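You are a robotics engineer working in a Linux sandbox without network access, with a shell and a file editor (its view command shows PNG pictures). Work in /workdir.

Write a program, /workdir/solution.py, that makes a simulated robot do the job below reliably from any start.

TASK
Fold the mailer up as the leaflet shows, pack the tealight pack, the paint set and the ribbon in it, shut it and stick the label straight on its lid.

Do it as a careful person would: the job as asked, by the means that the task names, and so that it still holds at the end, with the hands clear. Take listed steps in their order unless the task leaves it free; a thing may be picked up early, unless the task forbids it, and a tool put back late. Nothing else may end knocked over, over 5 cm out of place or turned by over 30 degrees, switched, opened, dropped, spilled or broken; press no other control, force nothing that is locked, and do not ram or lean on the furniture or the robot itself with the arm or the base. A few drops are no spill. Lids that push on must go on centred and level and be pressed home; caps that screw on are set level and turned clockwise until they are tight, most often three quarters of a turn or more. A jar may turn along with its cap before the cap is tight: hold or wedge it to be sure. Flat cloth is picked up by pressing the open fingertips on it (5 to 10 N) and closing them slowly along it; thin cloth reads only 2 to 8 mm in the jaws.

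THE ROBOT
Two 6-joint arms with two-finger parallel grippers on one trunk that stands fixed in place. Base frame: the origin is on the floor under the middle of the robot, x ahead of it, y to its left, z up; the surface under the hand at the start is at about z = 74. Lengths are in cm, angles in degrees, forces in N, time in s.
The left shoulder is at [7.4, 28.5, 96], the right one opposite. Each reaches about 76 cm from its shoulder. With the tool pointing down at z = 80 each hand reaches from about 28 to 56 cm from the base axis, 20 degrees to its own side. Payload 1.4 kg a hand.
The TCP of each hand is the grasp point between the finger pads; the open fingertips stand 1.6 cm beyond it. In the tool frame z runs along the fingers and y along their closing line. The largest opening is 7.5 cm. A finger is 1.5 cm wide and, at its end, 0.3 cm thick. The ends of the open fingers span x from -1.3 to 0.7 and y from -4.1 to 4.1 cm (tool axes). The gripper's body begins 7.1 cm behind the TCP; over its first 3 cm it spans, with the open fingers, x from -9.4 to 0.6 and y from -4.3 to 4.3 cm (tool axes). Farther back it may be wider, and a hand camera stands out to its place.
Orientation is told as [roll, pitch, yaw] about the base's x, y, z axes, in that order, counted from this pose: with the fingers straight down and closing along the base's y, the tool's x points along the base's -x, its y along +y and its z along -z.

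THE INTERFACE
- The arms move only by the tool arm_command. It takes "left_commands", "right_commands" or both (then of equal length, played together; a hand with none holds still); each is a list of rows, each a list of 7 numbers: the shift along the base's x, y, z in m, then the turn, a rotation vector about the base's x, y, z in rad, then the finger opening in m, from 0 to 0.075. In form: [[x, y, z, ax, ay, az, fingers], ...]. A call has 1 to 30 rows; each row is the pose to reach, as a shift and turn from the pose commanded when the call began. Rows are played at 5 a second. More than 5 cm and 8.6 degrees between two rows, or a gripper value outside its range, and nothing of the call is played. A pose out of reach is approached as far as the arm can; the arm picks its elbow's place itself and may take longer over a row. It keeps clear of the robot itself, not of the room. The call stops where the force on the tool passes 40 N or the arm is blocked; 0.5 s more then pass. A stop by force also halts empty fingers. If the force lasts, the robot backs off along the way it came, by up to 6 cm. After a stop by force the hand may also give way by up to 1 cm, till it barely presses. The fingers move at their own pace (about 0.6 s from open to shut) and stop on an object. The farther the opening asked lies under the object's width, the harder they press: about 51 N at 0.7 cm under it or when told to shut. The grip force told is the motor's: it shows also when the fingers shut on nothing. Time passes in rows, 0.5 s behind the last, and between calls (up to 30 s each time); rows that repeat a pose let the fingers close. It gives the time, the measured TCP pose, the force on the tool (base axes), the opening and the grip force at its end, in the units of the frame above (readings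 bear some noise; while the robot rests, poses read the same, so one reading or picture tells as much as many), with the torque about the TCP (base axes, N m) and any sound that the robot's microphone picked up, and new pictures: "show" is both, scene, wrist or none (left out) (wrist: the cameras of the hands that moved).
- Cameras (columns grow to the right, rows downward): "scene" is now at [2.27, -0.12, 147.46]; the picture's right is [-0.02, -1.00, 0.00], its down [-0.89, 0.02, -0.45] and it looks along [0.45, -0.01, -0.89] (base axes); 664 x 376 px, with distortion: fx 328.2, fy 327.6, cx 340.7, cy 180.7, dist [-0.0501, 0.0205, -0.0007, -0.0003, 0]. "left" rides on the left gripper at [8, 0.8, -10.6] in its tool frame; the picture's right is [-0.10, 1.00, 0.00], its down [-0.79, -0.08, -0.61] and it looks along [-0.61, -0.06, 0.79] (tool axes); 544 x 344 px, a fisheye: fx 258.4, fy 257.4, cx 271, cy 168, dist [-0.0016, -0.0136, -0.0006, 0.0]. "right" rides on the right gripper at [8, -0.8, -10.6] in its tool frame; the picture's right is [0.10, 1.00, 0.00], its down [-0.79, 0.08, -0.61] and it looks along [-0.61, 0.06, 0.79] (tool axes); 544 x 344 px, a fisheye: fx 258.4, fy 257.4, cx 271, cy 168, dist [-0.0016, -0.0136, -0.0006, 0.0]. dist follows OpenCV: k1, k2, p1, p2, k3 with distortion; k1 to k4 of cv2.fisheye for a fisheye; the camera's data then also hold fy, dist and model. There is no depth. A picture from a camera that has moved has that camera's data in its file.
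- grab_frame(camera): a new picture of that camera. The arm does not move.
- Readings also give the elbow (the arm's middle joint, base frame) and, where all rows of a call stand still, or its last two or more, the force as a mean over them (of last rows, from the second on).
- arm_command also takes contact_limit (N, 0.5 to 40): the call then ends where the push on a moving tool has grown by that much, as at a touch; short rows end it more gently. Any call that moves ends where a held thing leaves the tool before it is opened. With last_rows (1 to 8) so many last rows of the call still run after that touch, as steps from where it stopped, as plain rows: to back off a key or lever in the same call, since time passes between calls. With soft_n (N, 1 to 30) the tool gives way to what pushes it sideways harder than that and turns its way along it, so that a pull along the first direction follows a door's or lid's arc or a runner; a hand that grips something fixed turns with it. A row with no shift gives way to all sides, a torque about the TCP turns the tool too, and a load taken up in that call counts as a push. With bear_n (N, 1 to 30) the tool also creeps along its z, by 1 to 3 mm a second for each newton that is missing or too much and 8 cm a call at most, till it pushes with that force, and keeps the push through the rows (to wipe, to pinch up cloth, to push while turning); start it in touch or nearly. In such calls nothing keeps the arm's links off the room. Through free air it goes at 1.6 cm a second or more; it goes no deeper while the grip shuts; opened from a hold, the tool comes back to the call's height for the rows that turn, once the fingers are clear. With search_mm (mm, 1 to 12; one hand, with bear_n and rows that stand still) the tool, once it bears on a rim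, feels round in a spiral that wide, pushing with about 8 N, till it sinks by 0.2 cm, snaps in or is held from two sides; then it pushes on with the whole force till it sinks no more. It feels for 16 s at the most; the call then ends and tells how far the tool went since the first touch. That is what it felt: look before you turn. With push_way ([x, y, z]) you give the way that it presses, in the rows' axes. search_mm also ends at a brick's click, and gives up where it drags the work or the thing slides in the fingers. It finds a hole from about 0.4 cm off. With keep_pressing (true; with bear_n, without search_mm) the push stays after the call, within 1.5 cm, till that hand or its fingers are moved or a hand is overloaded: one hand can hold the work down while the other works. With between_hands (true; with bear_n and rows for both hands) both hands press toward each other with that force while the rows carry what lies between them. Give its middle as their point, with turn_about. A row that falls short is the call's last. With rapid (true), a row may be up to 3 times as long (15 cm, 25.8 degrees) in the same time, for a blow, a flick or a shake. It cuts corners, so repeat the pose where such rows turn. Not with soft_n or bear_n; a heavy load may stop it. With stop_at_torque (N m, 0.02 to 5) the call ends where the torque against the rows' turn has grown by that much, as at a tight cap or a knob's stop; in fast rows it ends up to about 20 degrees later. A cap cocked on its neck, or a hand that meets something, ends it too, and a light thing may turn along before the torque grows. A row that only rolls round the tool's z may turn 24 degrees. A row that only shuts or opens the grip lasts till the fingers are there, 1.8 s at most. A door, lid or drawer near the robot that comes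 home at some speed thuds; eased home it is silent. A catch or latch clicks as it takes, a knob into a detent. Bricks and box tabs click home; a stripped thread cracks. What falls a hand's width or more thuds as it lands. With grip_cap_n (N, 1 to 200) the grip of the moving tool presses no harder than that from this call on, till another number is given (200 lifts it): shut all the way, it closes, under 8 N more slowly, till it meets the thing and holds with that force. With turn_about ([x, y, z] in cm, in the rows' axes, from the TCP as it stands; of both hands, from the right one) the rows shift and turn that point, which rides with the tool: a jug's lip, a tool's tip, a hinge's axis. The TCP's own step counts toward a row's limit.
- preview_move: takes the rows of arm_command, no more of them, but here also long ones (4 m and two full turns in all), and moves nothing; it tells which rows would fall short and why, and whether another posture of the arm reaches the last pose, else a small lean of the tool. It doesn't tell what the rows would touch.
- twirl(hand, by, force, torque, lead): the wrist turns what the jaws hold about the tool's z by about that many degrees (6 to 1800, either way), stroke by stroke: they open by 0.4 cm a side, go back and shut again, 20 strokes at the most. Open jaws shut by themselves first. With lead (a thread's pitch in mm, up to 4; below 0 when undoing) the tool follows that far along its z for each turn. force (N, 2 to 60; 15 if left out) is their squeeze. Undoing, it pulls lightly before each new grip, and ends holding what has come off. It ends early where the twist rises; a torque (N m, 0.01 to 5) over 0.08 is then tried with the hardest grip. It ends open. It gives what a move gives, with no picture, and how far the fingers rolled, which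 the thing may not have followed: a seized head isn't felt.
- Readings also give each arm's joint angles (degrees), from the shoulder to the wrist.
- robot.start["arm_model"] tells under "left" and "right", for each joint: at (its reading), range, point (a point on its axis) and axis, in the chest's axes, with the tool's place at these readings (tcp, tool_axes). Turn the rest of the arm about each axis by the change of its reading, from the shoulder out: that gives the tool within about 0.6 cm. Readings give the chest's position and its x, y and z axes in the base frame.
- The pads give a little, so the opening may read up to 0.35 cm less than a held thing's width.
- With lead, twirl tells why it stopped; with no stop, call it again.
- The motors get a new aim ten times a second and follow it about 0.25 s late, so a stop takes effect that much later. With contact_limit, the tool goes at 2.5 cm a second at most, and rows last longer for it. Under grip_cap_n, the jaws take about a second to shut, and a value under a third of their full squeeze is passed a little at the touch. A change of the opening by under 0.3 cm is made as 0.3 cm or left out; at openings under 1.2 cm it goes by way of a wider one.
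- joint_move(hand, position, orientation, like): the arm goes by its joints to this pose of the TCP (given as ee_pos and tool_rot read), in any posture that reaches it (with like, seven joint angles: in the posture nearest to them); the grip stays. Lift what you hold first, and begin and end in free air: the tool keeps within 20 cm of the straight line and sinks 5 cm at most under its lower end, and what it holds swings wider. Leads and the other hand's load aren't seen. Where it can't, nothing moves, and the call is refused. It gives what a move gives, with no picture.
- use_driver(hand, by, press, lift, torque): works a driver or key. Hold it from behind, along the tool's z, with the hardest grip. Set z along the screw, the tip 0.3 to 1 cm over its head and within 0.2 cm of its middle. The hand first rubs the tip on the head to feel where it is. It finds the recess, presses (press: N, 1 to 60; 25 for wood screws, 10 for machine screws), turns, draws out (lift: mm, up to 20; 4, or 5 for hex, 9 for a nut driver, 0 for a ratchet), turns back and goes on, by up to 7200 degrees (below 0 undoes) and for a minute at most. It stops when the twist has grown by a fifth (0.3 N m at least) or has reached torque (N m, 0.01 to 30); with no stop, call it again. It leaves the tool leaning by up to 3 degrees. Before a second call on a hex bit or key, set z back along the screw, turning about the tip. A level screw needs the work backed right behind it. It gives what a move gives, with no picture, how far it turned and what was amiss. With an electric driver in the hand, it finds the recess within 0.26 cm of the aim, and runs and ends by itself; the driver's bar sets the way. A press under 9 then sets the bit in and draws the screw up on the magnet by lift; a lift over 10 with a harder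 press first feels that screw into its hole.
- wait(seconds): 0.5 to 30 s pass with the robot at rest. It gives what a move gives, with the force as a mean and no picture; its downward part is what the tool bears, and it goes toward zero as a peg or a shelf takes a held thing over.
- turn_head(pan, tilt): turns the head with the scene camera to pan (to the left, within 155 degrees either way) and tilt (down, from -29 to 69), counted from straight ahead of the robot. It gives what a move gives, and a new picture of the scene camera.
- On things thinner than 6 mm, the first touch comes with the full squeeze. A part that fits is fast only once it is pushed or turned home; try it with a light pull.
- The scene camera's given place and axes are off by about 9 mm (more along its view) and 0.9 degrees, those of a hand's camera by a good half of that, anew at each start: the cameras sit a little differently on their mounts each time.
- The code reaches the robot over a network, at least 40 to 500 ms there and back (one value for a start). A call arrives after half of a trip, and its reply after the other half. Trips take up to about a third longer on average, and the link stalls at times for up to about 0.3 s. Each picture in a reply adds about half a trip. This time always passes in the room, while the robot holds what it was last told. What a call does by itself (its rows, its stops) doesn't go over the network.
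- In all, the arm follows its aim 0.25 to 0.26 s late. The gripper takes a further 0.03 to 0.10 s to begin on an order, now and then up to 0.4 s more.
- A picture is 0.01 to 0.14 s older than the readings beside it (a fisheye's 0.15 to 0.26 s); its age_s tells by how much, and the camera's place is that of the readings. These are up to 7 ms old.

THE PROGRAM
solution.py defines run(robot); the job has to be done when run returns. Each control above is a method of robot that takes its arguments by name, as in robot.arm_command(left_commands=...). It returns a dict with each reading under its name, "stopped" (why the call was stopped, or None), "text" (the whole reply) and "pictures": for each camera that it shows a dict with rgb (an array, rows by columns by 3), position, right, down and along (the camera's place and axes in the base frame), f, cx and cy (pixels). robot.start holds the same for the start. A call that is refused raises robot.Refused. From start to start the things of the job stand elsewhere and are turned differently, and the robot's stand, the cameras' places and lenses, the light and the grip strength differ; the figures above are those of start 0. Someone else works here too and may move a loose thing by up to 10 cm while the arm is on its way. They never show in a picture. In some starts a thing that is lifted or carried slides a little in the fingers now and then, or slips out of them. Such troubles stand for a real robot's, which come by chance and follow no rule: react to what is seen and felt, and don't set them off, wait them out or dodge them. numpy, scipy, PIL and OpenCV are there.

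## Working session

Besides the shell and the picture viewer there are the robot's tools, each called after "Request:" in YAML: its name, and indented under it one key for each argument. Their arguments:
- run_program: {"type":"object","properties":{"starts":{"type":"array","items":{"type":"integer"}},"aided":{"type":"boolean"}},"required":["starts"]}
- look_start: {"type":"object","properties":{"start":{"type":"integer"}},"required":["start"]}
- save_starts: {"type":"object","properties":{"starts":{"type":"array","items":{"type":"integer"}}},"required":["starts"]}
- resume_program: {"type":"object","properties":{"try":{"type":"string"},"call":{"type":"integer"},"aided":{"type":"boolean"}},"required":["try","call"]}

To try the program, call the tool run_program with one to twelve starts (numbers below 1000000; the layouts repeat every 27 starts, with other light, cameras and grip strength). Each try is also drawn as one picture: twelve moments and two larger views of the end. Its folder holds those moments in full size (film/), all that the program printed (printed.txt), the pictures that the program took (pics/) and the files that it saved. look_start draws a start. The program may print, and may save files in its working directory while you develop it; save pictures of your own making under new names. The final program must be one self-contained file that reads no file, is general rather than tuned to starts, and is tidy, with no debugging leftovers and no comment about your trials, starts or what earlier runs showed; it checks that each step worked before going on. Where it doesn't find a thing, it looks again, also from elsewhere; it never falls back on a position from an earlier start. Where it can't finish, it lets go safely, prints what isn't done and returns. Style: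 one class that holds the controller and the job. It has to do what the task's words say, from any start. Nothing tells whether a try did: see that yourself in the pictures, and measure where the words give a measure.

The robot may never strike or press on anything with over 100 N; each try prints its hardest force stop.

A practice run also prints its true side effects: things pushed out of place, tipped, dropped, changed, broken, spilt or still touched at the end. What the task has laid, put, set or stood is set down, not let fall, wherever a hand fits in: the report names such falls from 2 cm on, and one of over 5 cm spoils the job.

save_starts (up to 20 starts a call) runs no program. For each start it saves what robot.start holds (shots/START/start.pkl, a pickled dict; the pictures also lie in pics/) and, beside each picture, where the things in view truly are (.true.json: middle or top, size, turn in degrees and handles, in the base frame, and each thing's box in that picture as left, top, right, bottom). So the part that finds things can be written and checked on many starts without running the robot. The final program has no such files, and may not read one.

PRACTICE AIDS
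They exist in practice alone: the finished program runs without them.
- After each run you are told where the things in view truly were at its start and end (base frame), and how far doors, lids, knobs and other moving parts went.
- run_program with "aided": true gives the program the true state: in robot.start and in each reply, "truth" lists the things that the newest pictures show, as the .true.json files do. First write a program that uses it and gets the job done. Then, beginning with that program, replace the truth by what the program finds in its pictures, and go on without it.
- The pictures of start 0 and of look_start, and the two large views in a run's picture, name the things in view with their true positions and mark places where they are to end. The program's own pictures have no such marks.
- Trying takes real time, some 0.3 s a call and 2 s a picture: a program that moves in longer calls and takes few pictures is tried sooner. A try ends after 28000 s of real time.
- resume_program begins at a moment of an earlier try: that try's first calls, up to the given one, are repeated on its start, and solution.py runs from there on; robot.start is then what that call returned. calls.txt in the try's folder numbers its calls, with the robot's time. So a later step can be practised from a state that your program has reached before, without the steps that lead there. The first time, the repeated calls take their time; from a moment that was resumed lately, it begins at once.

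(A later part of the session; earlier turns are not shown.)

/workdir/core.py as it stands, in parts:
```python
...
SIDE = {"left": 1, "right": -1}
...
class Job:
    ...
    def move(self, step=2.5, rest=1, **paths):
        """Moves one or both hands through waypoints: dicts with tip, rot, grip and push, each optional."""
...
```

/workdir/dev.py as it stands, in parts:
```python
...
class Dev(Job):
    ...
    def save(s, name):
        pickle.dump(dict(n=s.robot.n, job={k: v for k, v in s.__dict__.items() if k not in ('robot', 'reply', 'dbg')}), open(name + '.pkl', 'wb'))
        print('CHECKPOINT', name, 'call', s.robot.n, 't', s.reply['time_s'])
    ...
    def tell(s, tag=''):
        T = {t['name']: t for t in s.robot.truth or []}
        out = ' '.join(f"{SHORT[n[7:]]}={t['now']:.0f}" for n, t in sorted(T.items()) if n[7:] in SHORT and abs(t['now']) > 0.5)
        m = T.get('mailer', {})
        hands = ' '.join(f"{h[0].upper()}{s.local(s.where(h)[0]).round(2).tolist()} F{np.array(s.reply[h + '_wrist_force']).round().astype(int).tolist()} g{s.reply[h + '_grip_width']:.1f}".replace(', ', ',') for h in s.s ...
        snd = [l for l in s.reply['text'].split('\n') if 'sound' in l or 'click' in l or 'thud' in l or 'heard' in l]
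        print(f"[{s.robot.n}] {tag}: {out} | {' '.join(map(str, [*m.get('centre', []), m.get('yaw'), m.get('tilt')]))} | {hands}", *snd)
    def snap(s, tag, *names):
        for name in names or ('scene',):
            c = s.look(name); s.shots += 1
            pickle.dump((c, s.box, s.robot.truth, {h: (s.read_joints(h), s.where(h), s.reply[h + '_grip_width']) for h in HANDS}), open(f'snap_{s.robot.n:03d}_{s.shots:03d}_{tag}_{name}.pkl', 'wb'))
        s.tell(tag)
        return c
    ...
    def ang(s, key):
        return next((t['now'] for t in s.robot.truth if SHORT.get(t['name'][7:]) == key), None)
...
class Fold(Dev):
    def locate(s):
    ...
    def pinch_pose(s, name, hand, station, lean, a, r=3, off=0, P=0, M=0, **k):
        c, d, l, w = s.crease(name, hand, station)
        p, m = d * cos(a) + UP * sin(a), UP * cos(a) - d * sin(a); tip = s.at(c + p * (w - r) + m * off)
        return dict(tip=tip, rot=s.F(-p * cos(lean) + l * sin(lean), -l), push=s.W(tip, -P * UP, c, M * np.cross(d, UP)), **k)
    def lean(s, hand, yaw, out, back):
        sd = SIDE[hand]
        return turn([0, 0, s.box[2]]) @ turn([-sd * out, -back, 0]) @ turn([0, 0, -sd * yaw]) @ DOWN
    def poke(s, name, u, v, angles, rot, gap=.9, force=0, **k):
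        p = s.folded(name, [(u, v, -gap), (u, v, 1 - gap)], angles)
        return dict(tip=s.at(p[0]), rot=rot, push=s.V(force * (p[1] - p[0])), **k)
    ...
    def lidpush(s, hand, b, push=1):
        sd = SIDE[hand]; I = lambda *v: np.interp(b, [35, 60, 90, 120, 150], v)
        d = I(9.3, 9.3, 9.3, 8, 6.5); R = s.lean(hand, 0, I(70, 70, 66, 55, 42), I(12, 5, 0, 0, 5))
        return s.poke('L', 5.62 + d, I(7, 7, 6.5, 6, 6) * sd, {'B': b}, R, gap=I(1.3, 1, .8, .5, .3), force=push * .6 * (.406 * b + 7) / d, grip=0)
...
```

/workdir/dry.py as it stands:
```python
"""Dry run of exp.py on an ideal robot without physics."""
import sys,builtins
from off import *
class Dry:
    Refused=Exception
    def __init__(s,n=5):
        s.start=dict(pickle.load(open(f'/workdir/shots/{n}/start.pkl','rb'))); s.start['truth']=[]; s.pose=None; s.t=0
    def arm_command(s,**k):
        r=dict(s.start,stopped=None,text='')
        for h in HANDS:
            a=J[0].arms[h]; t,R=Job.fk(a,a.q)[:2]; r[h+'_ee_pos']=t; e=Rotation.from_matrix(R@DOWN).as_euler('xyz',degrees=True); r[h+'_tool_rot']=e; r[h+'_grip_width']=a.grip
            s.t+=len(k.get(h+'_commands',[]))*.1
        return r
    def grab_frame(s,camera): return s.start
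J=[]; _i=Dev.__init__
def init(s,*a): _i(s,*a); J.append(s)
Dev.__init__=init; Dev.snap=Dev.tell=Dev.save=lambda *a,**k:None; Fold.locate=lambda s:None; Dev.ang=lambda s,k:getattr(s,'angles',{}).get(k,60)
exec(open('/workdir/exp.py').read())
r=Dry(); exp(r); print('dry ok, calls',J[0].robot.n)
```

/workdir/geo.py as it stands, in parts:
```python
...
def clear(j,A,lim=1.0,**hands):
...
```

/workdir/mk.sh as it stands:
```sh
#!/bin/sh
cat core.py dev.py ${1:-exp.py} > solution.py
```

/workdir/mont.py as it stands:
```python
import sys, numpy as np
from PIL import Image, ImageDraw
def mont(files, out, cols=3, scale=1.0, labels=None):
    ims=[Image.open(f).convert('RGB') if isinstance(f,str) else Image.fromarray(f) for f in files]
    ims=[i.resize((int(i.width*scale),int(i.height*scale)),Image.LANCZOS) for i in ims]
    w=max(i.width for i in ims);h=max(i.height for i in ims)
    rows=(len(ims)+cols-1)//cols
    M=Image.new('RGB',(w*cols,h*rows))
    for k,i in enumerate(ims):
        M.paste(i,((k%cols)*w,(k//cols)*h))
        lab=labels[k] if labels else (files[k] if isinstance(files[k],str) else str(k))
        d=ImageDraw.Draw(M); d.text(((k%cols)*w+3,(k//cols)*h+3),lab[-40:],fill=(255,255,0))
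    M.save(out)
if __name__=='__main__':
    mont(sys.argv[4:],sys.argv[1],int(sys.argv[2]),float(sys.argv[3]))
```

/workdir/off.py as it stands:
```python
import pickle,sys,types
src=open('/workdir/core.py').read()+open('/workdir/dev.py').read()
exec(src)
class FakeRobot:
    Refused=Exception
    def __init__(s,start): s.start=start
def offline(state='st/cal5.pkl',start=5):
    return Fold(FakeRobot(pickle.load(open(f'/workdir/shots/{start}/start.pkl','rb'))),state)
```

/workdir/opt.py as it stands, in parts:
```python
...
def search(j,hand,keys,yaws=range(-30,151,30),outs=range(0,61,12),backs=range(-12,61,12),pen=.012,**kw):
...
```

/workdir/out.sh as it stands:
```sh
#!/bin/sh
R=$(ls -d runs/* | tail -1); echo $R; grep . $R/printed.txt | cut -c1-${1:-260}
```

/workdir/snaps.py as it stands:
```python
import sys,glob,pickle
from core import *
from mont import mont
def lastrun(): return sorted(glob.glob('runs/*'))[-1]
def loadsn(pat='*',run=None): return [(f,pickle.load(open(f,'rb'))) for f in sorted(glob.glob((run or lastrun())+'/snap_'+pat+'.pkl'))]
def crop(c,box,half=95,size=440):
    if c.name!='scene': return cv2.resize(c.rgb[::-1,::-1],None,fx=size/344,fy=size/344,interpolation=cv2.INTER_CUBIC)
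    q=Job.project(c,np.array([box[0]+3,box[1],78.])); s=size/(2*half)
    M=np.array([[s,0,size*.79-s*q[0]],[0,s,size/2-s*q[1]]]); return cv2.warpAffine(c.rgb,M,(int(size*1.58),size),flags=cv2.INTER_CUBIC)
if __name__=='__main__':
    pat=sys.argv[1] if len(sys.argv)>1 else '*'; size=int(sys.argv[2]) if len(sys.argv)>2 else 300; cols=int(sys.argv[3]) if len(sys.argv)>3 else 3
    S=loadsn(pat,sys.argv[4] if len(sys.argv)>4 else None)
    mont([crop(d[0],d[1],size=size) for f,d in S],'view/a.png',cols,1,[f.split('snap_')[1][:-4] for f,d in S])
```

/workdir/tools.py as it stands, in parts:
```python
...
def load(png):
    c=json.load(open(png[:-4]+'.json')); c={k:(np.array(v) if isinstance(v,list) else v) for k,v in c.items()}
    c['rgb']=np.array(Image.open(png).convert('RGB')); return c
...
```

View /workdir/start0/pics/000_scene.png

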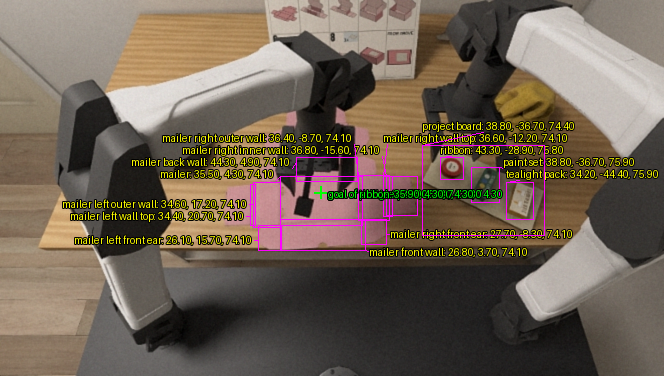

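```bash
cd /workdir; ls runs view st; cat geo.py opt.py; python3 -c "
import json
d=json.load(open('shots/5/pics/000_scene.true.json'))
for t in (d if isinstance(d,list) else d['things']): print(t)
"; nproc; python3 -c "import mujoco" 
```

```text
runs:
003_start0
004_start0
005_start0
005_start5
005_start7
006_start0
007_start0
008_start5
009_start5
010_start5
011_start5
012_start5
013_start5
014_start5
015_start5
016_start5
017_start5
018_start5
019_start5
020_start5
021_start5
022_start5
023_start5
024_start5
025_start5
026_start5
027_start5
028_start5
029_start5
030_start5
031_start5

st:
B.pkl
cal0.pkl
cal5.pkl
ear1.pkl
ears.pkl
lifted.pkl
lifted2.pkl
pinched.pkl

view:
a.png
b.png
"""Offline gripper/panel geometry: clearances and drawings, all in the mailer frame."""
from off import *
from scipy.spatial import ConvexHull
FZ=[1.6,0,-2.4,-4.2,-5.2,-7.1]; FX=[-.5,-2,-4,-6,-8,-8]; FT=[.25,.55,1.35,2.1,2.4,2.6]
def boxv(x0,x1,y0,y1,z0,z1): return np.array([(x,y,z) for x in (x0,x1) for y in (y0,y1) for z in (z0,z1)],float)
def cyl(c,ax,r,h0,h1):
    ax=np.array(ax,float); a=np.cross(ax,[.3,.5,.8]); a/=np.linalg.norm(a); b=np.cross(ax,a)
    return np.array([np.array(c)+ax*h+r*(a*cos(t)+b*sin(t)) for h in (h0,h1) for t in range(0,360,45)])
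def parts(hand,g):
    P={}
    for s,n in ((1,'f+'),(-1,'f-')):
        for k in range(5):
            P[n+str(k)]=np.array([(x,s*(g/2+t),FZ[i]) for i in (k,k+1) for x in (.65,FX[i]) for t in (0,FT[i])])
    P['body']=boxv(-9.4,.6,-4.3,4.3,-10.1,-7.1); P['rack']=boxv(-7,-1.5,-6.5,6.5,-9.6,-8)
    P['motor']=cyl([-4.4,0,0],[0,0,1],3.1,-27,-10); y=.8*SIDE[hand]
    P['cam']=boxv(6.8,10.2,y-1.8,y+1.8,-13.2,-9.8); P['stalk']=boxv(-1.5,7,y-.6,y+.6,-13.2,-12)
    return {k:v-TIP for k,v in P.items()}
_c={}
def cloud(hand,g):
    key=(hand,round(g,1))
    if key not in _c:
        out=[];lab=[]
        for n,v in parts(hand,g).items():
            h=ConvexHull(v); st=.35 if n[0]=='f' and n[2] in '01' else .9
            for a,b,c in v[h.simplices]:
                k=int(max(np.linalg.norm(b-a),np.linalg.norm(c-a),np.linalg.norm(c-b))/st)+1
                p=[a+(b-a)*i/k+(c-a)*m/k for i in range(k+1) for m in range(k+1-i)]; out+=p; lab+=[n[:2] if n[0]=='f' else n]*len(p)
        out=np.array(out); _,i=np.unique((out/.15).round(),axis=0,return_index=True); _c[key]=out[i],np.array(lab)[i]
    return _c[key]
def frame(name,A):
    p=Job.folded(name,[(0,0,0),(1,0,0),(0,1,0),(0,0,1)],A); return p[0],(p[1:]-p[0]).T
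def pdist(name,A,pts):
    o,R=frame(name,A); q=(pts-o)@R; c=np.array(PANELS[name][3],float); e=np.roll(c,-1,0)-c
    d=q[:,None,:2]-c; t=np.clip((d*e).sum(2)/(e*e).sum(1),0,1); D=np.linalg.norm(d-t[...,None]*e,axis=2).min(1)
    cr=d[...,0]*e[:,1]-d[...,1]*e[:,0]; D[(cr>=0).all(1)|(cr<=0).all(1)]=0
    w=abs(q[:,2])-CARD/2; return np.where(D>0,np.hypot(D,np.maximum(w,0)),w)
def local(j,h): 
    return j.local(h['tip']),turn([0,0,-j.box[2]])@h['rot']
def clear(j,A,lim=1.0,**hands):
    out=[]; W={}
    for hand,h in hands.items():
        t,R=local(j,h); c,lab=cloud(hand,h.get('grip',0)); p=W[hand]=c@R.T+t; s=hand[0].upper()+f"m{j.margin(hand,h['tip'],h['rot']):.0f}"
        if p[:,2].min()<lim: s+=f" table:{lab[p[:,2].argmin()]}={p[:,2].min():.1f}"
        w=j.at(p); b=np.hypot(np.maximum(w[:,0]-15,0),np.maximum(w[:,2]-91,0)+np.maximum(84-w[:,2],0))
        if b.min()<3: s+=f" ROBOT:{lab[b.argmin()]}={b.min():.1f}"
        for n in PANELS:
            d=pdist(n,A,p)
            for l in sorted(set(lab[d<lim])): s+=f" {n}:{l}={d[lab==l].min():.1f}"
        out.append(s)
    if len(W)==2:
        from scipy.spatial import cKDTree
        out.append('hands=%.1f'%cKDTree(W['left']).query(W['right'][::3])[0].min())
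    return ' | '.join(out)
def draw(j,A,az=-130,el=25,s=7,size=(380,300),**hands):
    V=np.array([[-sin(az),cos(az),0],[sin(el)*cos(az),sin(el)*sin(az),-cos(el)],[cos(el)*cos(az),cos(el)*sin(az),sin(el)]])
    im=np.full((size[1],size[0],3),255.);zb=np.full(im.shape[:2],-1e9); yy,xx=np.mgrid[:size[1],:size[0]]
    def face(p,col):
        q=(p-[0,0,9])@V.T; px=q[:,:2]*s+[size[0]/2,size[1]/2]; m=np.zeros(im.shape[:2],np.uint8); cv2.fillPoly(m,[px.round().astype(np.int32)],1)
        n=np.cross(q[1]-q[0],q[2]-q[0]); n/=np.linalg.norm(n)+1e-12
        if abs(n[2])<.02: return
        z=q[0,2]-(n[0]*(xx-px[0,0])+n[1]*(yy-px[0,1]))/s/n[2]; k=(m>0)&(z>zb); zb[k]=z[k]; im[k]=np.array(col)*(.55+.45*abs(n@[.3,-.5,.81]))
        if len(p)>3:
            e=np.zeros_like(m); cv2.polylines(e,[px.round().astype(np.int32)],True,1); im[(e>0)&k]=60
    for n in PANELS: face(Job.folded(n,np.c_[PANELS[n][3],np.zeros(len(PANELS[n][3]))],A),(255,170,200))
    for hand,h in hands.items():
        t,R=local(j,h)
        for n,v in parts(hand,h.get('grip',0)).items():
            for tri in (v@R.T+t)[ConvexHull(v).simplices]: face(tri,(255,200,0) if n=='cam' else (90,120,220) if hand=='left' else (90,190,110))
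    return im.astype(np.uint8)
def sheet(ims,cols=3):
    from mont import mont; mont(ims,'/workdir/view/a.png',cols)
"""Offline search of tool orientations along a sweep."""
from geo import *
from scipy.spatial import cKDTree
LIM=np.array([[-148,173],[-88,118],[2,175],[-88,88],[2,178],[-118,118.]])
def aik(hand,tip,R):
    sd=SIDE[hand]; W=tip-R@[4.4,0,18.23]-[6,30*sd,96]; ph=np.degrees(np.arctan2(W[1],W[0])); A=turn([0,0,-ph])@R; z=A[:,2]
    q5=np.degrees(np.arccos(np.clip(-sd*z[1],-1,1))); s=np.degrees(np.arctan2(z[0],z[2]))%360
    dx,dz=np.hypot(*W[:2])-2-7.39*sin(s),W[2]-7.39*cos(s); d=np.hypot(dx,dz); slack=51.62-d
    e=np.degrees(np.arccos(np.clip((d*d-26.4**2-25.22**2)/(2*26.4*25.22),-1,1)))
    q2=np.degrees(np.arctan2(dx,dz)-np.arctan2(25.22*sin(e),26.4+25.22*cos(e))); q3=e+13.76
    x=turn([sd*q5,0,0])@turn([0,-s,0])@A[:,0]; q6=np.degrees(np.arctan2(-x[2],x[0]))
    return np.array([-sd*ph,q2,q3,s-q2-q3,q5,q6]),slack
def amargin(hand,tip,R):
    q,slack=aik(hand,tip,R); return min(np.minimum(q-LIM[:,0],LIM[:,1]-q).min()/6,slack)
BOXES=[(38,-2,0),(41,-2,0),(38,14,0),(40,10,0)]
def coarse(hand,g,_c={}):
    if (hand,g) not in _c:
        c,lab=cloud(hand,g); _,i=np.unique((c/np.where(c[:,2:]>-4,.5,1.3)).round(),axis=0,return_index=True); _c[hand,g]=c[i],lab[i]
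    return _c[hand,g]
def score(j,hand,A,make,o,touch,other=None,boxes=BOXES,floor=0,detail=False):
    """make(rot) gives the waypoint; touch = panels the fingers may touch."""
    out={}
    for b in boxes:
        j.box=np.array(b,float); h=make(j.lean(hand,*o)); c,lab=coarse(hand,h.get('grip',0)); w=c@h['rot'].T+h['tip']
        out['reach']=min(out.get('reach',9),amargin(hand,h['tip'],h['rot']))
        out['robot']=min(out.get('robot',9),np.hypot(np.maximum(w[:,0]-15,0),np.maximum(w[:,2]-91,0)).min()-2)
    if min(out.values())<-1 and not detail: return min(out.values())-2
    p=j.local(w); far=c[:,2]<-5
    out['table']=p[far,2].min()-floor
    for n in PANELS:
        o_,R_=frame(n,A); ctr=o_+R_@np.r_[np.mean(PANELS[n][3],0),0]
        k=np.linalg.norm(p-ctr,axis=1)<16
        if n+'!' in touch:
            k&=c[:,2]<-1.5; out[n]=(pdist(n,A,p[k])/np.minimum(-c[k,2],7)).min()*7; continue
        if n in touch: k&=far
        if k.any(): out[n]=pdist(n,A,p[k]).min()
    if other:
        oh,f=other; g=f(); out['hands']=cKDTree(coarse(oh,g.get('grip',0))[0]@g['rot'].T+g['tip']).query(w)[0].min()-2.5
    return ' '.join(f'{k}={v:.1f}' for k,v in out.items() if v<2.5) if detail else min(2.5,min(out.values()))
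def search(j,hand,keys,yaws=range(-30,151,30),outs=range(0,61,12),backs=range(-12,61,12),pen=.012,**kw):
    G=np.array([(y,o,b) for y in yaws for o in outs for b in backs if np.hypot(o,b)<70]); D=np.linalg.norm((G[:,None]-G)*[.6,1,1],axis=2)
    cost=np.zeros(len(G)); back=[]
    for tag,A,make,touch,other in keys:
        s=np.array([score(j,hand,A,make,o,touch,other,**kw) for o in G]); T=cost[None]+pen*D+1e-4*D**2; back.append(T.argmin(1))
        cost=T.min(1)+np.exp(-1.2*s)*3+2e-3*np.hypot(G[:,1]-20,G[:,2])
    i=cost.argmin(); path=[]
    for b in back[::-1]: path.append(i); i=b[i]
    for (tag,A,make,touch,other),i in zip(keys,path[::-1]): print(tag,G[i].tolist(),score(j,hand,A,make,G[i],touch,other,detail=True,**kw))
{'name': 'mailer', 'centre': [42.6, -3.6, 74.1], 'size': [19.6, 11.3, 0.3], 'yaw': -86.0, 'tilt': 0, 'foot_top_z': [74.0, 74.3], 'box': [331, 217, 411, 260]}
{'name': 'tealight pack', 'centre': [42.2, -40.5, 75.9], 'size': [8.2, 4.2, 2.0], 'yaw': -73.0, 'tilt': 0, 'foot_top_z': [74.9, 76.9], 'box': [500, 237, 542, 262]}
{'name': 'mailer inside', 'top': [43.0, -3.6, 74.3], 'size': [15.2, 8.6], 'yaw': -86.0}
{'name': 'paint set', 'centre': [50.9, -38.3, 75.9], 'size': [8.8, 3.2, 2.0], 'yaw': -80.0, 'tilt': 0, 'foot_top_z': [74.9, 76.9], 'box': [486, 210, 525, 226]}
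{'name': 'ribbon', 'centre': [59.6, -36.1, 75.8], 'size': [5.2, 5.2, 1.8], 'yaw': -76.0, 'tilt': 0, 'foot_top_z': [74.9, 76.7], 'box': [480, 181, 502, 199]}
{'name': 'label', 'centre': [54.5, 31.0, 81.5], 'size': [9.0, 6.6, 0.0], 'yaw': -90.0, 'tilt': 0, 'foot_top_z': [81.5, 81.6]}
{'name': 'mailer left front ear', 'centre': [33.0, 7.7, 74.1], 'handles': [[33.3, 9.7, 74.1]], 'moves': 'turns', 'axis': [1.0, 0.08, 0.0], 'pivot': [33.0, 5.2, 74.1], 'now': -0.0, 'shut_open': [90.0, 0.0], 'box': [310, 257, 332, 281]}
{'name': 'mailer front wall', 'centre': [33.8, -4.3, 74.1], 'moves': 'turns', 'axis': [-0.08, 1.0, 0.0], 'pivot': [36.9, -4.0, 74.1], 'now': -0.0, 'shut_open': [90.0, 0.0], 'box': [330, 256, 413, 285]}
{'name': 'mailer left outer wall', 'centre': [41.6, 9.4, 74.1], 'moves': 'turns', 'axis': [1.0, 0.08, 0.0], 'pivot': [41.8, 6.2, 74.1], 'now': -0.0, 'shut_open': [90.0, 0.0], 'box': [310, 238, 332, 257]}
{'name': 'mailer left wall top', 'centre': [41.3, 12.8, 74.1], 'moves': 'turns', 'axis': [1.0, 0.08, 0.0], 'pivot': [41.3, 12.5, 74.1], 'now': 0.0, 'shut_open': [90.0, 0.0], 'box': [303, 242, 306, 255]}
{'name': 'mailer left inner wall', 'centre': [41.0, 16.3, 74.1], 'handles': [[40.9, 18.6, 74.1]], 'moves': 'turns', 'axis': [1.0, 0.08, 0.0], 'pivot': [41.3, 13.2, 74.1], 'now': 0.0, 'shut_open': [90.0, 0.0], 'box': [278, 241, 304, 255]}
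{'name': 'mailer left back ear', 'centre': [50.3, 9.0, 74.1], 'handles': [[49.8, 10.9, 74.1]], 'moves': 'turns', 'axis': [1.0, 0.08, 0.0], 'pivot': [50.7, 6.6, 74.1], 'now': 0.0, 'shut_open': [90.0, 0.0]}
{'name': 'mailer right front ear', 'centre': [34.9, -16.2, 74.1], 'handles': [[35.4, -18.1, 74.1]], 'moves': 'turns', 'axis': [-1.0, -0.08, 0.0], 'pivot': [34.5, -13.7, 74.1], 'now': -0.0, 'shut_open': [90.0, 0.0], 'box': [410, 260, 434, 284]}
{'name': 'mailer back wall', 'centre': [51.4, -2.9, 74.1], 'moves': 'turns', 'axis': [0.08, -1.0, 0.0], 'pivot': [48.2, -3.2, 74.1], 'now': -0.0, 'shut_open': [90.0, 0.0], 'box': [341, 198, 406, 219]}
{'name': 'mailer right outer wall', 'centre': [43.6, -16.6, 74.1], 'moves': 'turns', 'axis': [-1.0, -0.08, 0.0], 'pivot': [43.3, -13.4, 74.1], 'now': -0.0, 'shut_open': [90.0, 0.0], 'box': [407, 218, 438, 261]}
{'name': 'mailer right wall top', 'centre': [43.8, -20.0, 74.1], 'moves': 'turns', 'axis': [-1.0, -0.08, 0.0], 'pivot': [43.8, -19.7, 74.1], 'now': 0.0, 'shut_open': [90.0, 0.0], 'box': [431, 220, 440, 259]}
2
```

```bash
cd /workdir; cat >> dev.py <<'EOF'
    def wallpush(s, hand, b, f=0, d=5.3):
        sd = SIDE[hand]; I = lambda *v: np.interp(b, [60, 90, 120, 150, 165], v)
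        R = s.lean(hand, 0, I(60, 58, 50, 35, 25), I(15, 12, 10, 5, 0))
        return s.poke('B', 5.62 + d, 6 * sd, {'B': b}, R, gap=I(1, .8, .5, .3, .2), force=f, grip=0)
EOF
cat > t1.py <<'EOF'
from geo import *
j=offline('st/B.pkl'); print(j.box, j.angles); j.box=np.array([41.,0,0])
for b,F in ((70,90),(90,80),(120,60),(140,55),(160,55)):
    A=dict(B=b,F=F,rfe=92)
    print(b,clear(j,A,right=j.wallpush('right',b),left={**j.pinch_pose('F','left',6,30,F),'grip':.3}))
EOF
python3 t1.py; grep -n . runs/028_start5/printed.txt | cut -c1-250 | tail -22
```

```text
[40.93 -0.4  -0.57] {'F': 89.3, 'rfe': 91.6, 'ro': 0.2, 'rt': -0.0, 'lfe': 0.0, 'ri': -0.0, 'B': -0.0, 'rbe': 0.2, 'lo': 0.3, 'lt': 0.0, 'li': -0.0, 'lbe': 0.3}
70 Rm8 B:f+=-0.1 B:f-=-0.1 L:f+=-0.1 L:f-=0.6 rbe:f+=0.7 rbe:f-=-0.1 rw:body=-0.1 rw:f+=-0.1 rw:f-=0.0 rw:rack=-0.1 | Lm14 F:f+=0.0 F:f-=0.0 lfe:f+=1.0 lfe:f-=1.0 | hands=15.4
90 Rm8 B:f+=-0.1 B:f-=-0.1 L:f+=-0.1 L:f-=0.1 rbe:f-=-0.0 rw:body=-0.1 rw:f+=-0.1 rw:f-=-0.1 rw:rack=-0.1 | Lm11 F:f+=0.0 F:f-=0.0 lfe:f+=1.0 lfe:f-=1.0 | hands=15.8
120 Rm10 B:f+=-0.1 B:f-=-0.1 L:f+=-0.0 L:f-=-0.1 rbe:f-=0.7 rw:f+=0.4 rw:f-=0.0 | Lm6 F:f+=0.0 F:f-=0.0 lfe:f+=1.0 lfe:f-=1.0 | hands=15.2
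140 Rm12 B:f+=-0.1 B:f-=-0.1 L:f+=0.2 L:f-=0.2 rw:f-=0.7 | Lm6 F:f+=0.0 F:f-=0.0 T:body=-0.1 T:f+=0.6 T:motor=0.5 T:rack=-0.0 lfe:f+=1.0 lfe:f-=1.0 | hands=14.3
160 Rm12 B:f+=-0.1 B:f-=-0.1 L:f+=0.3 L:f-=0.3 | Lm6 F:f+=0.0 F:f-=0.0 L:f+=-0.1 L:f-=-0.1 T:body=0.4 T:f+=0.8 T:f-=-0.1 lfe:f+=1.0 lfe:f-=1.0 lw:f+=-0.1 lw:f-=-0.1 | hands=13.3
1:[97] moved: F=89 rfe=92 | 40.9 -0.4 74.2 -90.0 0 | R[10.34,-27.84,14.2] F[-2,0,0] g0.0
2:[99] lift: F=81 li=6 lo=3 lt=12 | 41.5 1.0 79.9 -90.0 21 | R[12.1,-18.12,8.43] F[-1,0,1] g0.0
3:[102] under: F=81 li=7 lo=2 lt=12 | 41.5 1.0 79.9 -90.0 21 | R[13.85,-6.92,4.65] F[-3,0,1] g0.0
4:[104] down: B=21 F=92 lo=2 lt=1 rbe=6 rw=24 ro=29 rt=6 | 42.2 -0.1 74.8 -89.0 4 | R[13.5,-7.45,3.99] F[0,-2,-6] g0.0
5:[106] B75: B=56 F=92 lo=2 lt=1 L=-8 rbe=-5 rw=22 ro=32 rt=6 | 41.7 -0.3 74.7 -91.0 4 | R[9.83,-8.18,6.67] F[6,-3,-6] g0.0
6:[108] B105: B=87 F=92 lo=2 L=-11 rbe=-11 rfe=92 rw=17 ro=10 | 41.3 -0.5 74.8 -92.0 4 | R[6.04,-8.15,7.54] F[7,-6,-4] g0.0
7:[109] F55: B=81 F=65 lfe=1 lo=2 L=-12 rbe=-9 rfe=92 rw=16 ro=9 | 40.7 0.1 75.2 -91.0 10 | R[5.53,-7.68,8.26] F[6,-6,0] g0.0
8:[111] B125: B=129 F=62 lfe=1 lw=1 L=1 rbe=-7 rfe=92 rw=8 ro=5 | 40.9 -0.2 74.9 -92.0 7 | R[1.18,-6.21,6.14] F[1,1,1] g0.0
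9:[113] B135: B=137 F=59 lfe=1 lw=1 L=-2 rbe=-7 rfe=92 rw=8 ro=5 | 40.9 -0.2 74.5 -92.0 4 | R[0.78,-6.25,5.04] F[4,0,2] g0.0
10:[115] B145: B=140 F=55 lfe=1 lw=1 L=-1 rbe=-8 rfe=92 rw=8 ro=6 | 41.0 -0.2 74.1 -92.0 0 | R[0.91,-6.29,4.35] F[5,-1,4] g0.0
11:[117] B155: B=142 F=55 lfe=1 lw=1 L=-4 rbe=-11 rfe=92 rw=8 ro=9 | 41.0 -0.2 74.1 -92.0 0 | R[0.83,-6.31,4.06] F[4,-2,9] g0.0
12:[120] end: B=79 F=89 lbe=-1 lfe=1 li=1 lo=1 lt=1 rbe=-3 rw=8 | 41.5 -0.3 74.1 -92.0 0 | R[9.36,-16.33,12.2] F[-1,0,0] g0.0
13:CHECKPOINT B call 120 t 285.2
```

```bash
cd /workdir; cat > exp.py <<'EOF'
def exp(robot):
    j = Fold(robot, '/workdir/st/B.pkl'); j.show = ['right']; j.locate()
    j.box = np.array([41.2, -.3, -1.5])
    hold = lambda a, **k: j.pinch_pose('F', 'left', 6, 30, a, **k)
    out = lambda w, d: {**w, 'tip': w['tip'] - d * w['rot'][:, 2], 'push': [0, 0, 0]}
    def wall(b, f, d=5.3):
        I = lambda *v: np.interp(b, [60, 90, 120, 150, 165], v)
        return j.poke('B', 5.62 + d, -5, {'B': b}, j.lean('right', 0, I(62, 58, 50, 35, 25), I(-12, -6, 0, 0, 0)), gap=I(1, .8, .5, .3, .2), force=f, grip=0)
    j.move(right=[{**out(wall(55, 0), 10), 'free': 1}, wall(55, 0)]); j.snap('behind')
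    j.move(right=[wall(b, b / 20) for b in (70, 85, 100)], left=[hold(a, P=10, M=18) for a in (85, 80, 75)]); j.tell('100')
    j.move(right=[wall(b, b / 20) for b in (115, 130, 140)], left=[hold(a, P=8, M=5) for a in (65, 58, 55)]); j.snap('140')
    for b, f in ((150, 12), (158, 16), (163, 20), (168, 24)):
        j.move(right=wall(b, f), rest=3); j.snap('p%d' % b)
        if j.ang('B') > 159: break
    j.move(right=[wall(b, (b - 80) / 15) for b in (150, 135, 120, 105, 90, 70)], left=[hold(a, P=10, M=m) for a, m in ((55, 5), (58, 5), (65, 10), (75, 14), (85, 18), (90, 18))]); j.tell('back')
    j.move(right=out(wall(70, 0), 10)); j.snap('end'); j.locate(); j.save('B2')
EOF
python3 dry.py && ./mk.sh
```

```text
Traceback (most recent call last):
  File "/workdir/dry.py", line 19, in <module>
    r=Dry(); exp(r); print('dry ok, calls',J[0].robot.n)
             ~~~^^^
  File "<string>", line 9, in exp
  File "<string>", line 204, in move
  File "<string>", line 189, in leg
  File "<string>", line 186, in straight
off.Failed: the right hand can't reach [ 52. -14.  82.] -2.3 [-1. 89. 14. 97. 26. -8.]
```

Request:
resume_program:
  try: "028_start5"
  call: 120
  aided: true

```text
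start 5: the program ran to its end; ended at 289 s after 1 calls; force stops 0; side effects: parcel front is still touched; picture: runs/032_start5/film.png
truly, at the start (base frame, cm): mailer middle [42.6, -3.6, 74.1], turned -86.0 degrees; tealight pack middle [42.2, -40.5, 75.9], turned -73.0 degrees; mailer inside top [43.0, -3.6, 74.3], turned -86.0 degrees; paint set middle [50.9, -38.3, 75.9], turned -80.0 degrees; ribbon middle [59.6, -36.1, 75.8], turned -76.0 degrees; label middle [54.5, 31.0, 81.5], turned -90.0 degrees; mailer left front ear middle [33.0, 7.7, 74.1], turned to -0.0 degrees (shut 90.0, open 0.0); mailer front wall middle [33.8, -4.3, 74.1], turned to -0.0 degrees (shut 90.0, open 0.0); mailer left outer wall middle [41.6, 9.4, 74.1], turned to -0.0 degrees (shut 90.0, open 0.0); mailer left wall top middle [41.3, 12.8, 74.1], turned to 0.0 degrees (shut 90.0, open 0.0); mailer left inner wall middle [41.0, 16.3, 74.1], turned to 0.0 degrees (shut 90.0, open 0.0); mailer left back ear middle [50.3, 9.0, 74.1], turned to 0.0 degrees (shut 90.0, open 0.0); mailer right front ear middle [34.9, -16.2, 74.1], turned to -0.0 degrees (shut 90.0, open 0.0); mailer back wall middle [51.4, -2.9, 74.1], turned to -0.0 degrees (shut 90.0, open 0.0); mailer right outer wall middle [43.6, -16.6, 74.1], turned to -0.0 degrees (shut 90.0, open 0.0); mailer right wall top middle [43.8, -20.0, 74.1], turned to 0.0 degrees (shut 90.0, open 0.0)
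truly, at the end (base frame, cm): mailer middle [41.5, -0.3, 74.1], turned -92.0 degrees; tealight pack middle [42.2, -40.5, 75.9], turned -73.0 degrees; mailer inside top [41.9, -0.3, 74.3], turned -92.0 degrees; paint set middle [50.9, -38.3, 75.9], turned -80.0 degrees; ribbon middle [59.6, -36.1, 75.8], turned -76.0 degrees; label middle [54.5, 31.0, 81.5], turned -90.0 degrees; mailer left front ear middle [36.2, 11.8, 77.2], turned to 1.0 degrees (shut 90.0, open 0.0); mailer front wall middle [35.8, -0.1, 77.3], turned to 88.9 degrees (shut 90.0, open 0.0); mailer right lid wing middle [48.8, -11.6, 85.8], turned to 8.5 degrees (shut 90.0, open 0.0); mailer left outer wall middle [41.9, 12.7, 74.2], turned to 0.7 degrees (shut 90.0, open 0.0); mailer right back ear middle [47.5, -12.5, 77.1], turned to -2.6 degrees (shut 90.0, open 0.0); mailer left wall top middle [42.0, 16.2, 74.2], turned to 1.2 degrees (shut 90.0, open 0.0); mailer left back ear middle [48.2, 11.5, 77.1], turned to -1.1 degrees (shut 90.0, open 0.0); mailer back wall middle [47.8, -0.5, 77.3], turned to 79.0 degrees (shut 90.0, open 0.0); mailer left inner wall middle [42.1, 19.6, 74.4], turned to 1.3 degrees (shut 90.0, open 0.0); mailer left lid wing middle [49.7, 10.5, 85.8], turned to 1.3 degrees (shut 90.0, open 0.0)
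truly, parts that move: mailer left front ear turns from 90 (shut) to 0 (open) degrees: -0 at the start, -0 to 1 on the way, 1 at the end; mailer front wall turns from 90 (shut) to 0 (open) degrees: -0 at the start, -0 to 88.9 on the way, 88.9 at the end; mailer left outer wall turns from 90 (shut) to 0 (open) degrees: -0 at the start, -0 to 0.7 on the way, 0.7 at the end; mailer left wall top turns from 90 (shut) to 0 (open) degrees: 0 at the start, 0 to 1.2 on the way, 1.2 at the end; mailer left inner wall turns from 90 (shut) to 0 (open) degrees: 0 at the start, 0 to 1.3 on the way, 1.3 at the end; mailer left back ear turns from 90 (shut) to 0 (open) degrees: 0 at the start, -1.1 to 0 on the way, -1.1 at the end; mailer right front ear turns from 90 (shut) to 0 (open) degrees: -0 at the start, -0 to -0 on the way, -0 at the end; mailer back wall turns from 90 (shut) to 0 (open) degrees: -0 at the start, -0 to 79 on the way, 79 at the end
```

```bash
cd /workdir; ./out.sh; python3 snaps.py '*' 260 3
```

```text
runs/032_start5
t=[{**out(wing(55), 10), 'free': 1}, wing(55, 0)]); j.snap('behind')
    ~~~~~~^^^^^^^^^^^^^^^^^^^^^^^^^^^^^^^^^^^^^^^^^^^^^^^^^^^^^^^
  File "solution.py", line 215, in move
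    return self.play({hand: poses + poses[-1:] * rest for hand, poses in rows.items()}, **options)
           ~~~~~~~~~^^^^^^^^^^^^^^^^^^^^^^^^^^^^^^^^^^^^^^^^^^^^^^^^^^^^^^^^^^^^^^^^^^^^^^^^^^^^^^
  File "solution.py", line 231, in play
    raise Failed(f"{self.reply['stopped']} {[l for l in self.reply['text'].splitlines() if 'short' in l]}")
<run_path>.Failed: None ['right hand out of reach, approached as far as the arm can: row 13 (row 13: joint 6 at its end (1 is at the shoulder); short by 0.5 cm and 8.0 degrees)']Traceback (most recent call last):
  File "/workdir/snaps.py", line 13, in <module>
    mont([crop(d[0],d[1],size=size) for f,d in S],'view/a.png',cols,1,[f.split('snap_')[1][:-4] for f,d in S])
    ~~~~^^^^^^^^^^^^^^^^^^^^^^^^^^^^^^^^^^^^^^^^^^^^^^^^^^^^^^^^^^^^^^^^^^^^^^^^^^^^^^^^^^^^^^^^^^^^^^^^^^^^^^
  File "/workdir/mont.py", line 6, in mont
    w=max(i.width for i in ims);h=max(i.height for i in ims)
ValueError: max() iterable argument is empty
```

```bash
cd /workdir; python3 - <<'EOF'
s=open('exp.py').read()
s=s.replace("""    j.move(right=[{**out(wall(55, 0), 10), 'free': 1}, wall(55, 0)]); j.snap('behind')
    j.move(right=[wall(b, b / 20) for b in (70, 85, 100)],""","""    j.move(right=[{**out(j.lidpush('right', 55), 10), 'free': 1}, j.lidpush('right', 55, 0)]); j.snap('behind')
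    j.move(right=[j.lidpush('right', b) for b in (70, 85, 100)],""")
s=s.replace("(150, 135, 120, 105, 90, 70)]","(150, 135, 120, 105)] + [j.lidpush('right', b, 0) for b in (85, 65)]").replace("out(wall(70, 0), 10)","out(j.lidpush('right', 65), 10)")
s=s.replace("I(-12, -6, 0, 0, 0)","0")
open('exp.py','w').write(s)
EOF
python3 dry.py && ./mk.sh
```

```text
dry ok, calls 129
```

Request:
resume_program:
  try: "028_start5"
  call: 120
  aided: true

```text
start 5: the program ran to its end; ended at 310 s after 16 calls; force stops 0; side effects: parcel front is still touched; picture: runs/033_start5/film.png
truly, at the start (base frame, cm): mailer middle [42.6, -3.6, 74.1], turned -86.0 degrees; tealight pack middle [42.2, -40.5, 75.9], turned -73.0 degrees; mailer inside top [43.0, -3.6, 74.3], turned -86.0 degrees; paint set middle [50.9, -38.3, 75.9], turned -80.0 degrees; ribbon middle [59.6, -36.1, 75.8], turned -76.0 degrees; label middle [54.5, 31.0, 81.5], turned -90.0 degrees; mailer left front ear middle [33.0, 7.7, 74.1], turned to -0.0 degrees (shut 90.0, open 0.0); mailer front wall middle [33.8, -4.3, 74.1], turned to -0.0 degrees (shut 90.0, open 0.0); mailer left outer wall middle [41.6, 9.4, 74.1], turned to -0.0 degrees (shut 90.0, open 0.0); mailer left wall top middle [41.3, 12.8, 74.1], turned to 0.0 degrees (shut 90.0, open 0.0); mailer left inner wall middle [41.0, 16.3, 74.1], turned to 0.0 degrees (shut 90.0, open 0.0); mailer left back ear middle [50.3, 9.0, 74.1], turned to 0.0 degrees (shut 90.0, open 0.0); mailer right front ear middle [34.9, -16.2, 74.1], turned to -0.0 degrees (shut 90.0, open 0.0); mailer back wall middle [51.4, -2.9, 74.1], turned to -0.0 degrees (shut 90.0, open 0.0); mailer right outer wall middle [43.6,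 -16.6, 74.1], turned to -0.0 degrees (shut 90.0, open 0.0); mailer right wall top middle [43.8, -20.0, 74.1], turned to 0.0 degrees (shut 90.0, open 0.0)
truly, at the end (base frame, cm): mailer middle [41.4, -0.4, 74.1], turned -93.0 degrees; tealight pack middle [42.2, -40.5, 75.9], turned -73.0 degrees; mailer inside top [41.8, -0.4, 74.3], turned -93.0 degrees; paint set middle [50.9, -38.3, 75.9], turned -80.0 degrees; ribbon middle [59.6, -36.1, 75.8], turned -76.0 degrees; label middle [54.5, 31.0, 81.5], turned -90.0 degrees; mailer left front ear middle [36.3, 11.9, 77.2], turned to 1.0 degrees (shut 90.0, open 0.0); mailer front wall middle [35.7, -0.1, 77.3], turned to 89.8 degrees (shut 90.0, open 0.0); mailer right lid wing middle [47.1, -11.7, 85.9], turned to 6.6 degrees (shut 90.0, open 0.0); mailer left outer wall middle [42.0, 12.6, 74.2], turned to 0.0 degrees (shut 90.0, open 0.0); mailer right back ear middle [47.8, -12.3, 77.2], turned to -34.4 degrees (shut 90.0, open 0.0); mailer left wall top middle [42.2, 16.1, 74.2], turned to 1.2 degrees (shut 90.0, open 0.0); mailer back wall middle [46.9, -0.7, 77.3], turned to 91.5 degrees (shut 90.0, open 0.0); mailer left back ear middle [48.9, 10.8, 77.2], turned to -34.4 degrees (shut 90.0, open 0.0); mailer left lid wing middle [48.4, 10.3, 85.9], turned to 1.3 degrees (shut 90.0, open 0.0); mailer right inner wall middle [40.4, -20.2, 75.6], turned to 0.4 degrees (shut 90.0, open 0.0)
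truly, parts that move: mailer left front ear turns from 90 (shut) to 0 (open) degrees: -0 at the start, -0 to 1 on the way, 1 at the end; mailer front wall turns from 90 (shut) to 0 (open) degrees: -0 at the start, -0 to 89.8 on the way, 89.8 at the end; mailer left outer wall turns from 90 (shut) to 0 (open) degrees: -0 at the start, -0 to 0.8 on the way, 0 at the end; mailer left wall top turns from 90 (shut) to 0 (open) degrees: 0 at the start, 0 to 1.2 on the way, 1.2 at the end; mailer left inner wall turns from 90 (shut) to 0 (open) degrees: 0 at the start, 0 to 1.3 on the way, 1.3 at the end; mailer left back ear turns from 90 (shut) to 0 (open) degrees: 0 at the start, -34.4 to 0 on the way, -34.4 at the end; mailer right front ear turns from 90 (shut) to 0 (open) degrees: -0 at the start, -0 to 91.6 on the way, 91.5 at the end; mailer back wall turns from 90 (shut) to 0 (open) degrees: -0 at the start, -0 to 156.6 on the way, 91.5 at the end
```

```bash
cd /workdir; ./out.sh; python3 snaps.py '*' 260 3
```

```text
runs/033_start5
[122] behind: B=79 F=89 lbe=-1 lfe=1 lo=1 lt=1 rbe=-3 rw=8 T=-1 | 41.5 -0.3 74.1 -92.0 0 | R[11.94,-6.93,7.8] F[0,0,1] g0.0
[123] 100: B=106 F=76 lfe=1 lw=1 lo=1 rbe=-3 rfe=92 rw=9 ro=3 | 41.3 -0.4 74.2 -93.0 1 | R[3.78,-6.4,8.54] F[3,0,0] g0.0
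[125] 140: B=139 F=56 lfe=1 lw=1 L=-1 rbe=-7 rfe=92 rw=9 ro=5 | 41.3 -0.4 74.1 -93.0 0 | R[1.05,-5.23,4.2] F[3,-1,6] g0.0
[127] p150: B=144 F=55 lfe=1 lw=1 L=-8 rbe=-17 rfe=92 rw=9 ro=8 | 41.3 -0.4 74.1 -93.0 0 | R[0.6,-5.28,3.63] F[6,-3,12] g0.0
[129] p158: B=148 F=55 lfe=1 lw=1 L=-12 rbe=-26 rfe=92 rw=9 ro=8 | 41.3 -0.4 74.1 -93.0 0 | R[0.26,-5.32,3.15] F[5,-2,17] g0.0
[131] p163: B=151 F=55 lfe=1 lw=1 L=-16 rbe=-35 rfe=92 rw=9 ro=8 | 41.3 -0.4 74.1 -93.0 0 | R[-0.04,-5.42,2.69] F[4,-3,24] g0.0
[133] p168: B=157 F=55 lfe=1 lw=1 L=-26 rbe=-56 rfe=92 rw=2 ro=8 | 41.3 -0.4 74.1 -93.0 0 | R[-0.26,-5.45,2.14] F[6,-3,26] g0.0
[134] back: B=92 F=90 lbe=-34 lfe=1 lt=1 L=-13 rbe=-34 rw=7 T=-1 | 41.4 -0.4 74.1 -93.0 0 | R[10.43,-6.87,8.26] F[-2,1,0] g0.0
[136] end: B=92 F=90 lbe=-34 lfe=1 lw=1 lt=1 rbe=-34 rw=7 | 41.4 -0.4 74.1 -93.0 0 | R[9.99,-16.41,11.85] F[-1,1,0] g0.0
CHECKPOINT B2 call 136 t 309.5
```

```bash
cd /workdir; sed -i "s/P\['cam'\]=boxv(6.8,10.2,y-1.8,y+1.8,-13.2,-9.8)/P['cam']=boxv(6,11.2,y-2.3,y+2.3,-14.2,-9)/" geo.py; cat > t1.py <<'EOF'
from opt import *
j=offline('st/B.pkl')
keys=[]
for e in (-55,-25,5,35,65,90,115,140,165):
    A=dict(B=88,F=90,rfe=92,rbe=e,ro=3,L=-3)
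    h=np.interp(e,[0,90,165],[2.2,1.8,1.4])
    keys.append((e,A,lambda R,A=A,h=h,e=e:j.poke('rbe',5.62+h,-9.45-3.8,A,R,gap=.6,grip=0),['rbe!'],('left',lambda:{**j.pinch_pose('F','left',6,30,90),'grip':.3})))
search(j,'right',keys,yaws=range(-30,151,30),outs=range(0,61,12),backs=range(-12,49,12),pen=.006)
EOF
time python3 t1.py
```

```text
-55 [0, 48, 12] rbe=1.8 rw=1.8
-25 [0, 60, 12] table=1.6 rbe=1.5 ri=1.8
5 [-30, 48, -12] table=1.3 rbe=1.3 ro=1.6
35 [-30, 36, 0] rbe=1.7 rw=1.9 ro=1.6 rt=2.3
65 [-30, 48, 12] table=2.2 rw=2.4 ro=1.5 rt=2.1 ri=2.1
90 [-30, 48, 24] table=2.2 base=1.6 rfe=2.0 ro=1.6 ri=1.3
115 [-30, 48, 24] table=2.1 base=1.4 B=2.5 rfe=1.1 rw=1.2 ro=1.7 ri=1.1
140 [30, 24, 36] table=1.7 base=1.3 B=2.1 L=1.1 rfe=1.0 rbe=0.6 rw=0.9
165 [60, 24, 36] table=2.2 base=1.2 F=1.4 B=1.1 L=0.7 T=2.4 rfe=1.2 rbe=1.3 rw=0.9 ro=2.2 rt=1.8 ri=1.6 hands=1.4
real	0m12.218s
user	0m12.182s
sys	0m0.068s
```

```bash
cd /workdir; cp runs/033_start5/B2.pkl st/; cat >> dev.py <<'EOF'
    def backear(s, hand, e, f=0, B=88):
        sd = SIDE[hand]; p = hand[0]; I = lambda *v: np.interp(e, [-55, -25, 5, 35, 65, 90, 115, 140, 165], v)
        R = s.lean(hand, I(0, 0, -10, -10, -10, 0, 15, 40, 62), I(52, 55, 50, 45, 45, 42, 34, 24, 22), I(10, 10, 5, 5, 14, 24, 30, 36, 38))
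        return s.poke(p + 'be', 5.62 + np.interp(e, [0, 90, 165], [2.4, 2, 1.5]), sd * (9.45 + 3.6), {'B': B, p + 'be': e}, R, gap=np.interp(e, [-30, 60, 150], [1.2, .9, .6]), force=f, grip=0)
EOF
cat > t1.py <<'EOF'
from geo import *
j=offline('st/B2.pkl'); j.box=np.array([41.,0,0])
for e in range(-55,170,20):
    A=dict(B=88,F=90,rfe=92,rbe=e)
    print(e,clear(j,A,right=j.backear('right',e),left={**j.pinch_pose('F','left',6,30,90),'grip':.3}).replace('Lm11 F:f+=0.0 F:f-=0.0 lfe:f+=1.0 lfe:f-=1.0',''))
EOF
python3 t1.py
cat > exp.py <<'EOF'
def exp(robot):
    j = Fold(robot, '/workdir/st/B2.pkl'); j.show = ['right']; j.locate()
    hold = lambda a, **k: j.pinch_pose('F', 'left', 6, 30, a, **k)
    out = lambda w, d: {**w, 'tip': w['tip'] - d * w['rot'][:, 2], 'push': [0, 0, 0]}
    ear = lambda e, f=0: j.backear('right', e, f)
    j.move(right=[out(ear(-55), 8), ear(-55)]); j.snap('before')
    for part in (range(-40, 31, 17), (45, 60, 75, 90), (105, 120), (135, 150), (165,)):
        j.move(right=[ear(e, 1 + e / 70) for e in part], rest=2); j.snap('ear%d' % part[-1])
    j.move(right=[ear(e) for e in (145, 125, 105, 85, 70)] + [out(ear(70), 10)]); j.snap('ear', 'scene')
    j.locate(); j.save('ears2')
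    if j.ang('B') < 88:
        j.move(right=[out(j.lidpush('right', 55), 10), j.lidpush('right', 55, 0)] + [j.lidpush('right', b) for b in (70, 85, 97)], rest=2); j.tell('push')
        j.move(right=[j.lidpush('right', b, 0) for b in (80, 65)] + [out(j.lidpush('right', 65), 10)]); j.snap('restored')
        j.locate(); j.save('ears3')
EOF
python3 dry.py && ./mk.sh
```

```text
-55 Rm9 rbe:f+=-0.1 rbe:f-=-0.1 | Lm14 F:f+=0.0 F:f-=0.0 lfe:f+=1.0 lfe:f-=1.0 | hands=19.4
-35 Rm8 rbe:f+=-0.1 rbe:f-=-0.1 | Lm14 F:f+=0.0 F:f-=0.0 lfe:f+=1.0 lfe:f-=1.0 | hands=20.5
-15 Rm8 rbe:f+=-0.1 rbe:f-=-0.1 | Lm14 F:f+=0.0 F:f-=0.0 lfe:f+=1.0 lfe:f-=1.0 | hands=21.0
5 Rm9 rbe:f+=0.2 rbe:f-=0.2 | Lm14 F:f+=0.0 F:f-=0.0 lfe:f+=1.0 lfe:f-=1.0 | hands=20.7
25 Rm10 rbe:f+=0.2 rbe:f-=0.3 | Lm14 F:f+=0.0 F:f-=0.0 lfe:f+=1.0 lfe:f-=1.0 | hands=20.0
45 Rm10 rbe:f+=0.2 rbe:f-=0.4 | Lm14 F:f+=0.0 F:f-=0.0 lfe:f+=1.0 lfe:f-=1.0 | hands=18.6
65 Rm11 rbe:f+=0.2 rbe:f-=0.5 | Lm14 F:f+=0.0 F:f-=0.0 lfe:f+=1.0 lfe:f-=1.0 | hands=17.2
85 Rm12 rbe:f+=0.3 rbe:f-=0.7 rw:body=0.6 | Lm14 F:f+=0.0 F:f-=0.0 lfe:f+=1.0 lfe:f-=1.0 | hands=14.8
105 Rm12 rfe:f+=0.8 rbe:f+=0.3 rbe:f-=0.7 rw:body=-0.1 rw:f+=-0.0 rw:f-=0.2 | Lm14 F:f+=0.0 F:f-=0.0 lfe:f+=1.0 lfe:f-=1.0 | hands=11.9
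125 Rm11 rfe:f+=-0.1 rfe:f-=0.8 rbe:f+=0.1 rbe:f-=0.3 rw:body=-0.1 rw:f-=0.2 | Lm14 F:f+=0.0 F:f-=0.0 lfe:f+=1.0 lfe:f-=1.0 | hands=7.6
145 Rm12 F:body=0.9 L:body=0.5 rfe:f+=0.4 rfe:f-=0.7 rbe:f+=0.1 rbe:f-=0.1 rw:body=0.7 rw:rack=0.7 | Lm14 F:f+=0.0 F:f-=0.0 lfe:f+=1.0 lfe:f-=1.0 | hands=4.3
165 Rm12 base:f+=0.9 F:body=0.6 F:rack=0.8 L:rack=0.8 rfe:f+=1.0 rbe:f+=0.2 rbe:f-=0.1 | Lm14 F:f+=0.0 F:f-=0.0 lfe:f+=1.0 lfe:f-=1.0 | hands=2.6
dry ok, calls 143
```

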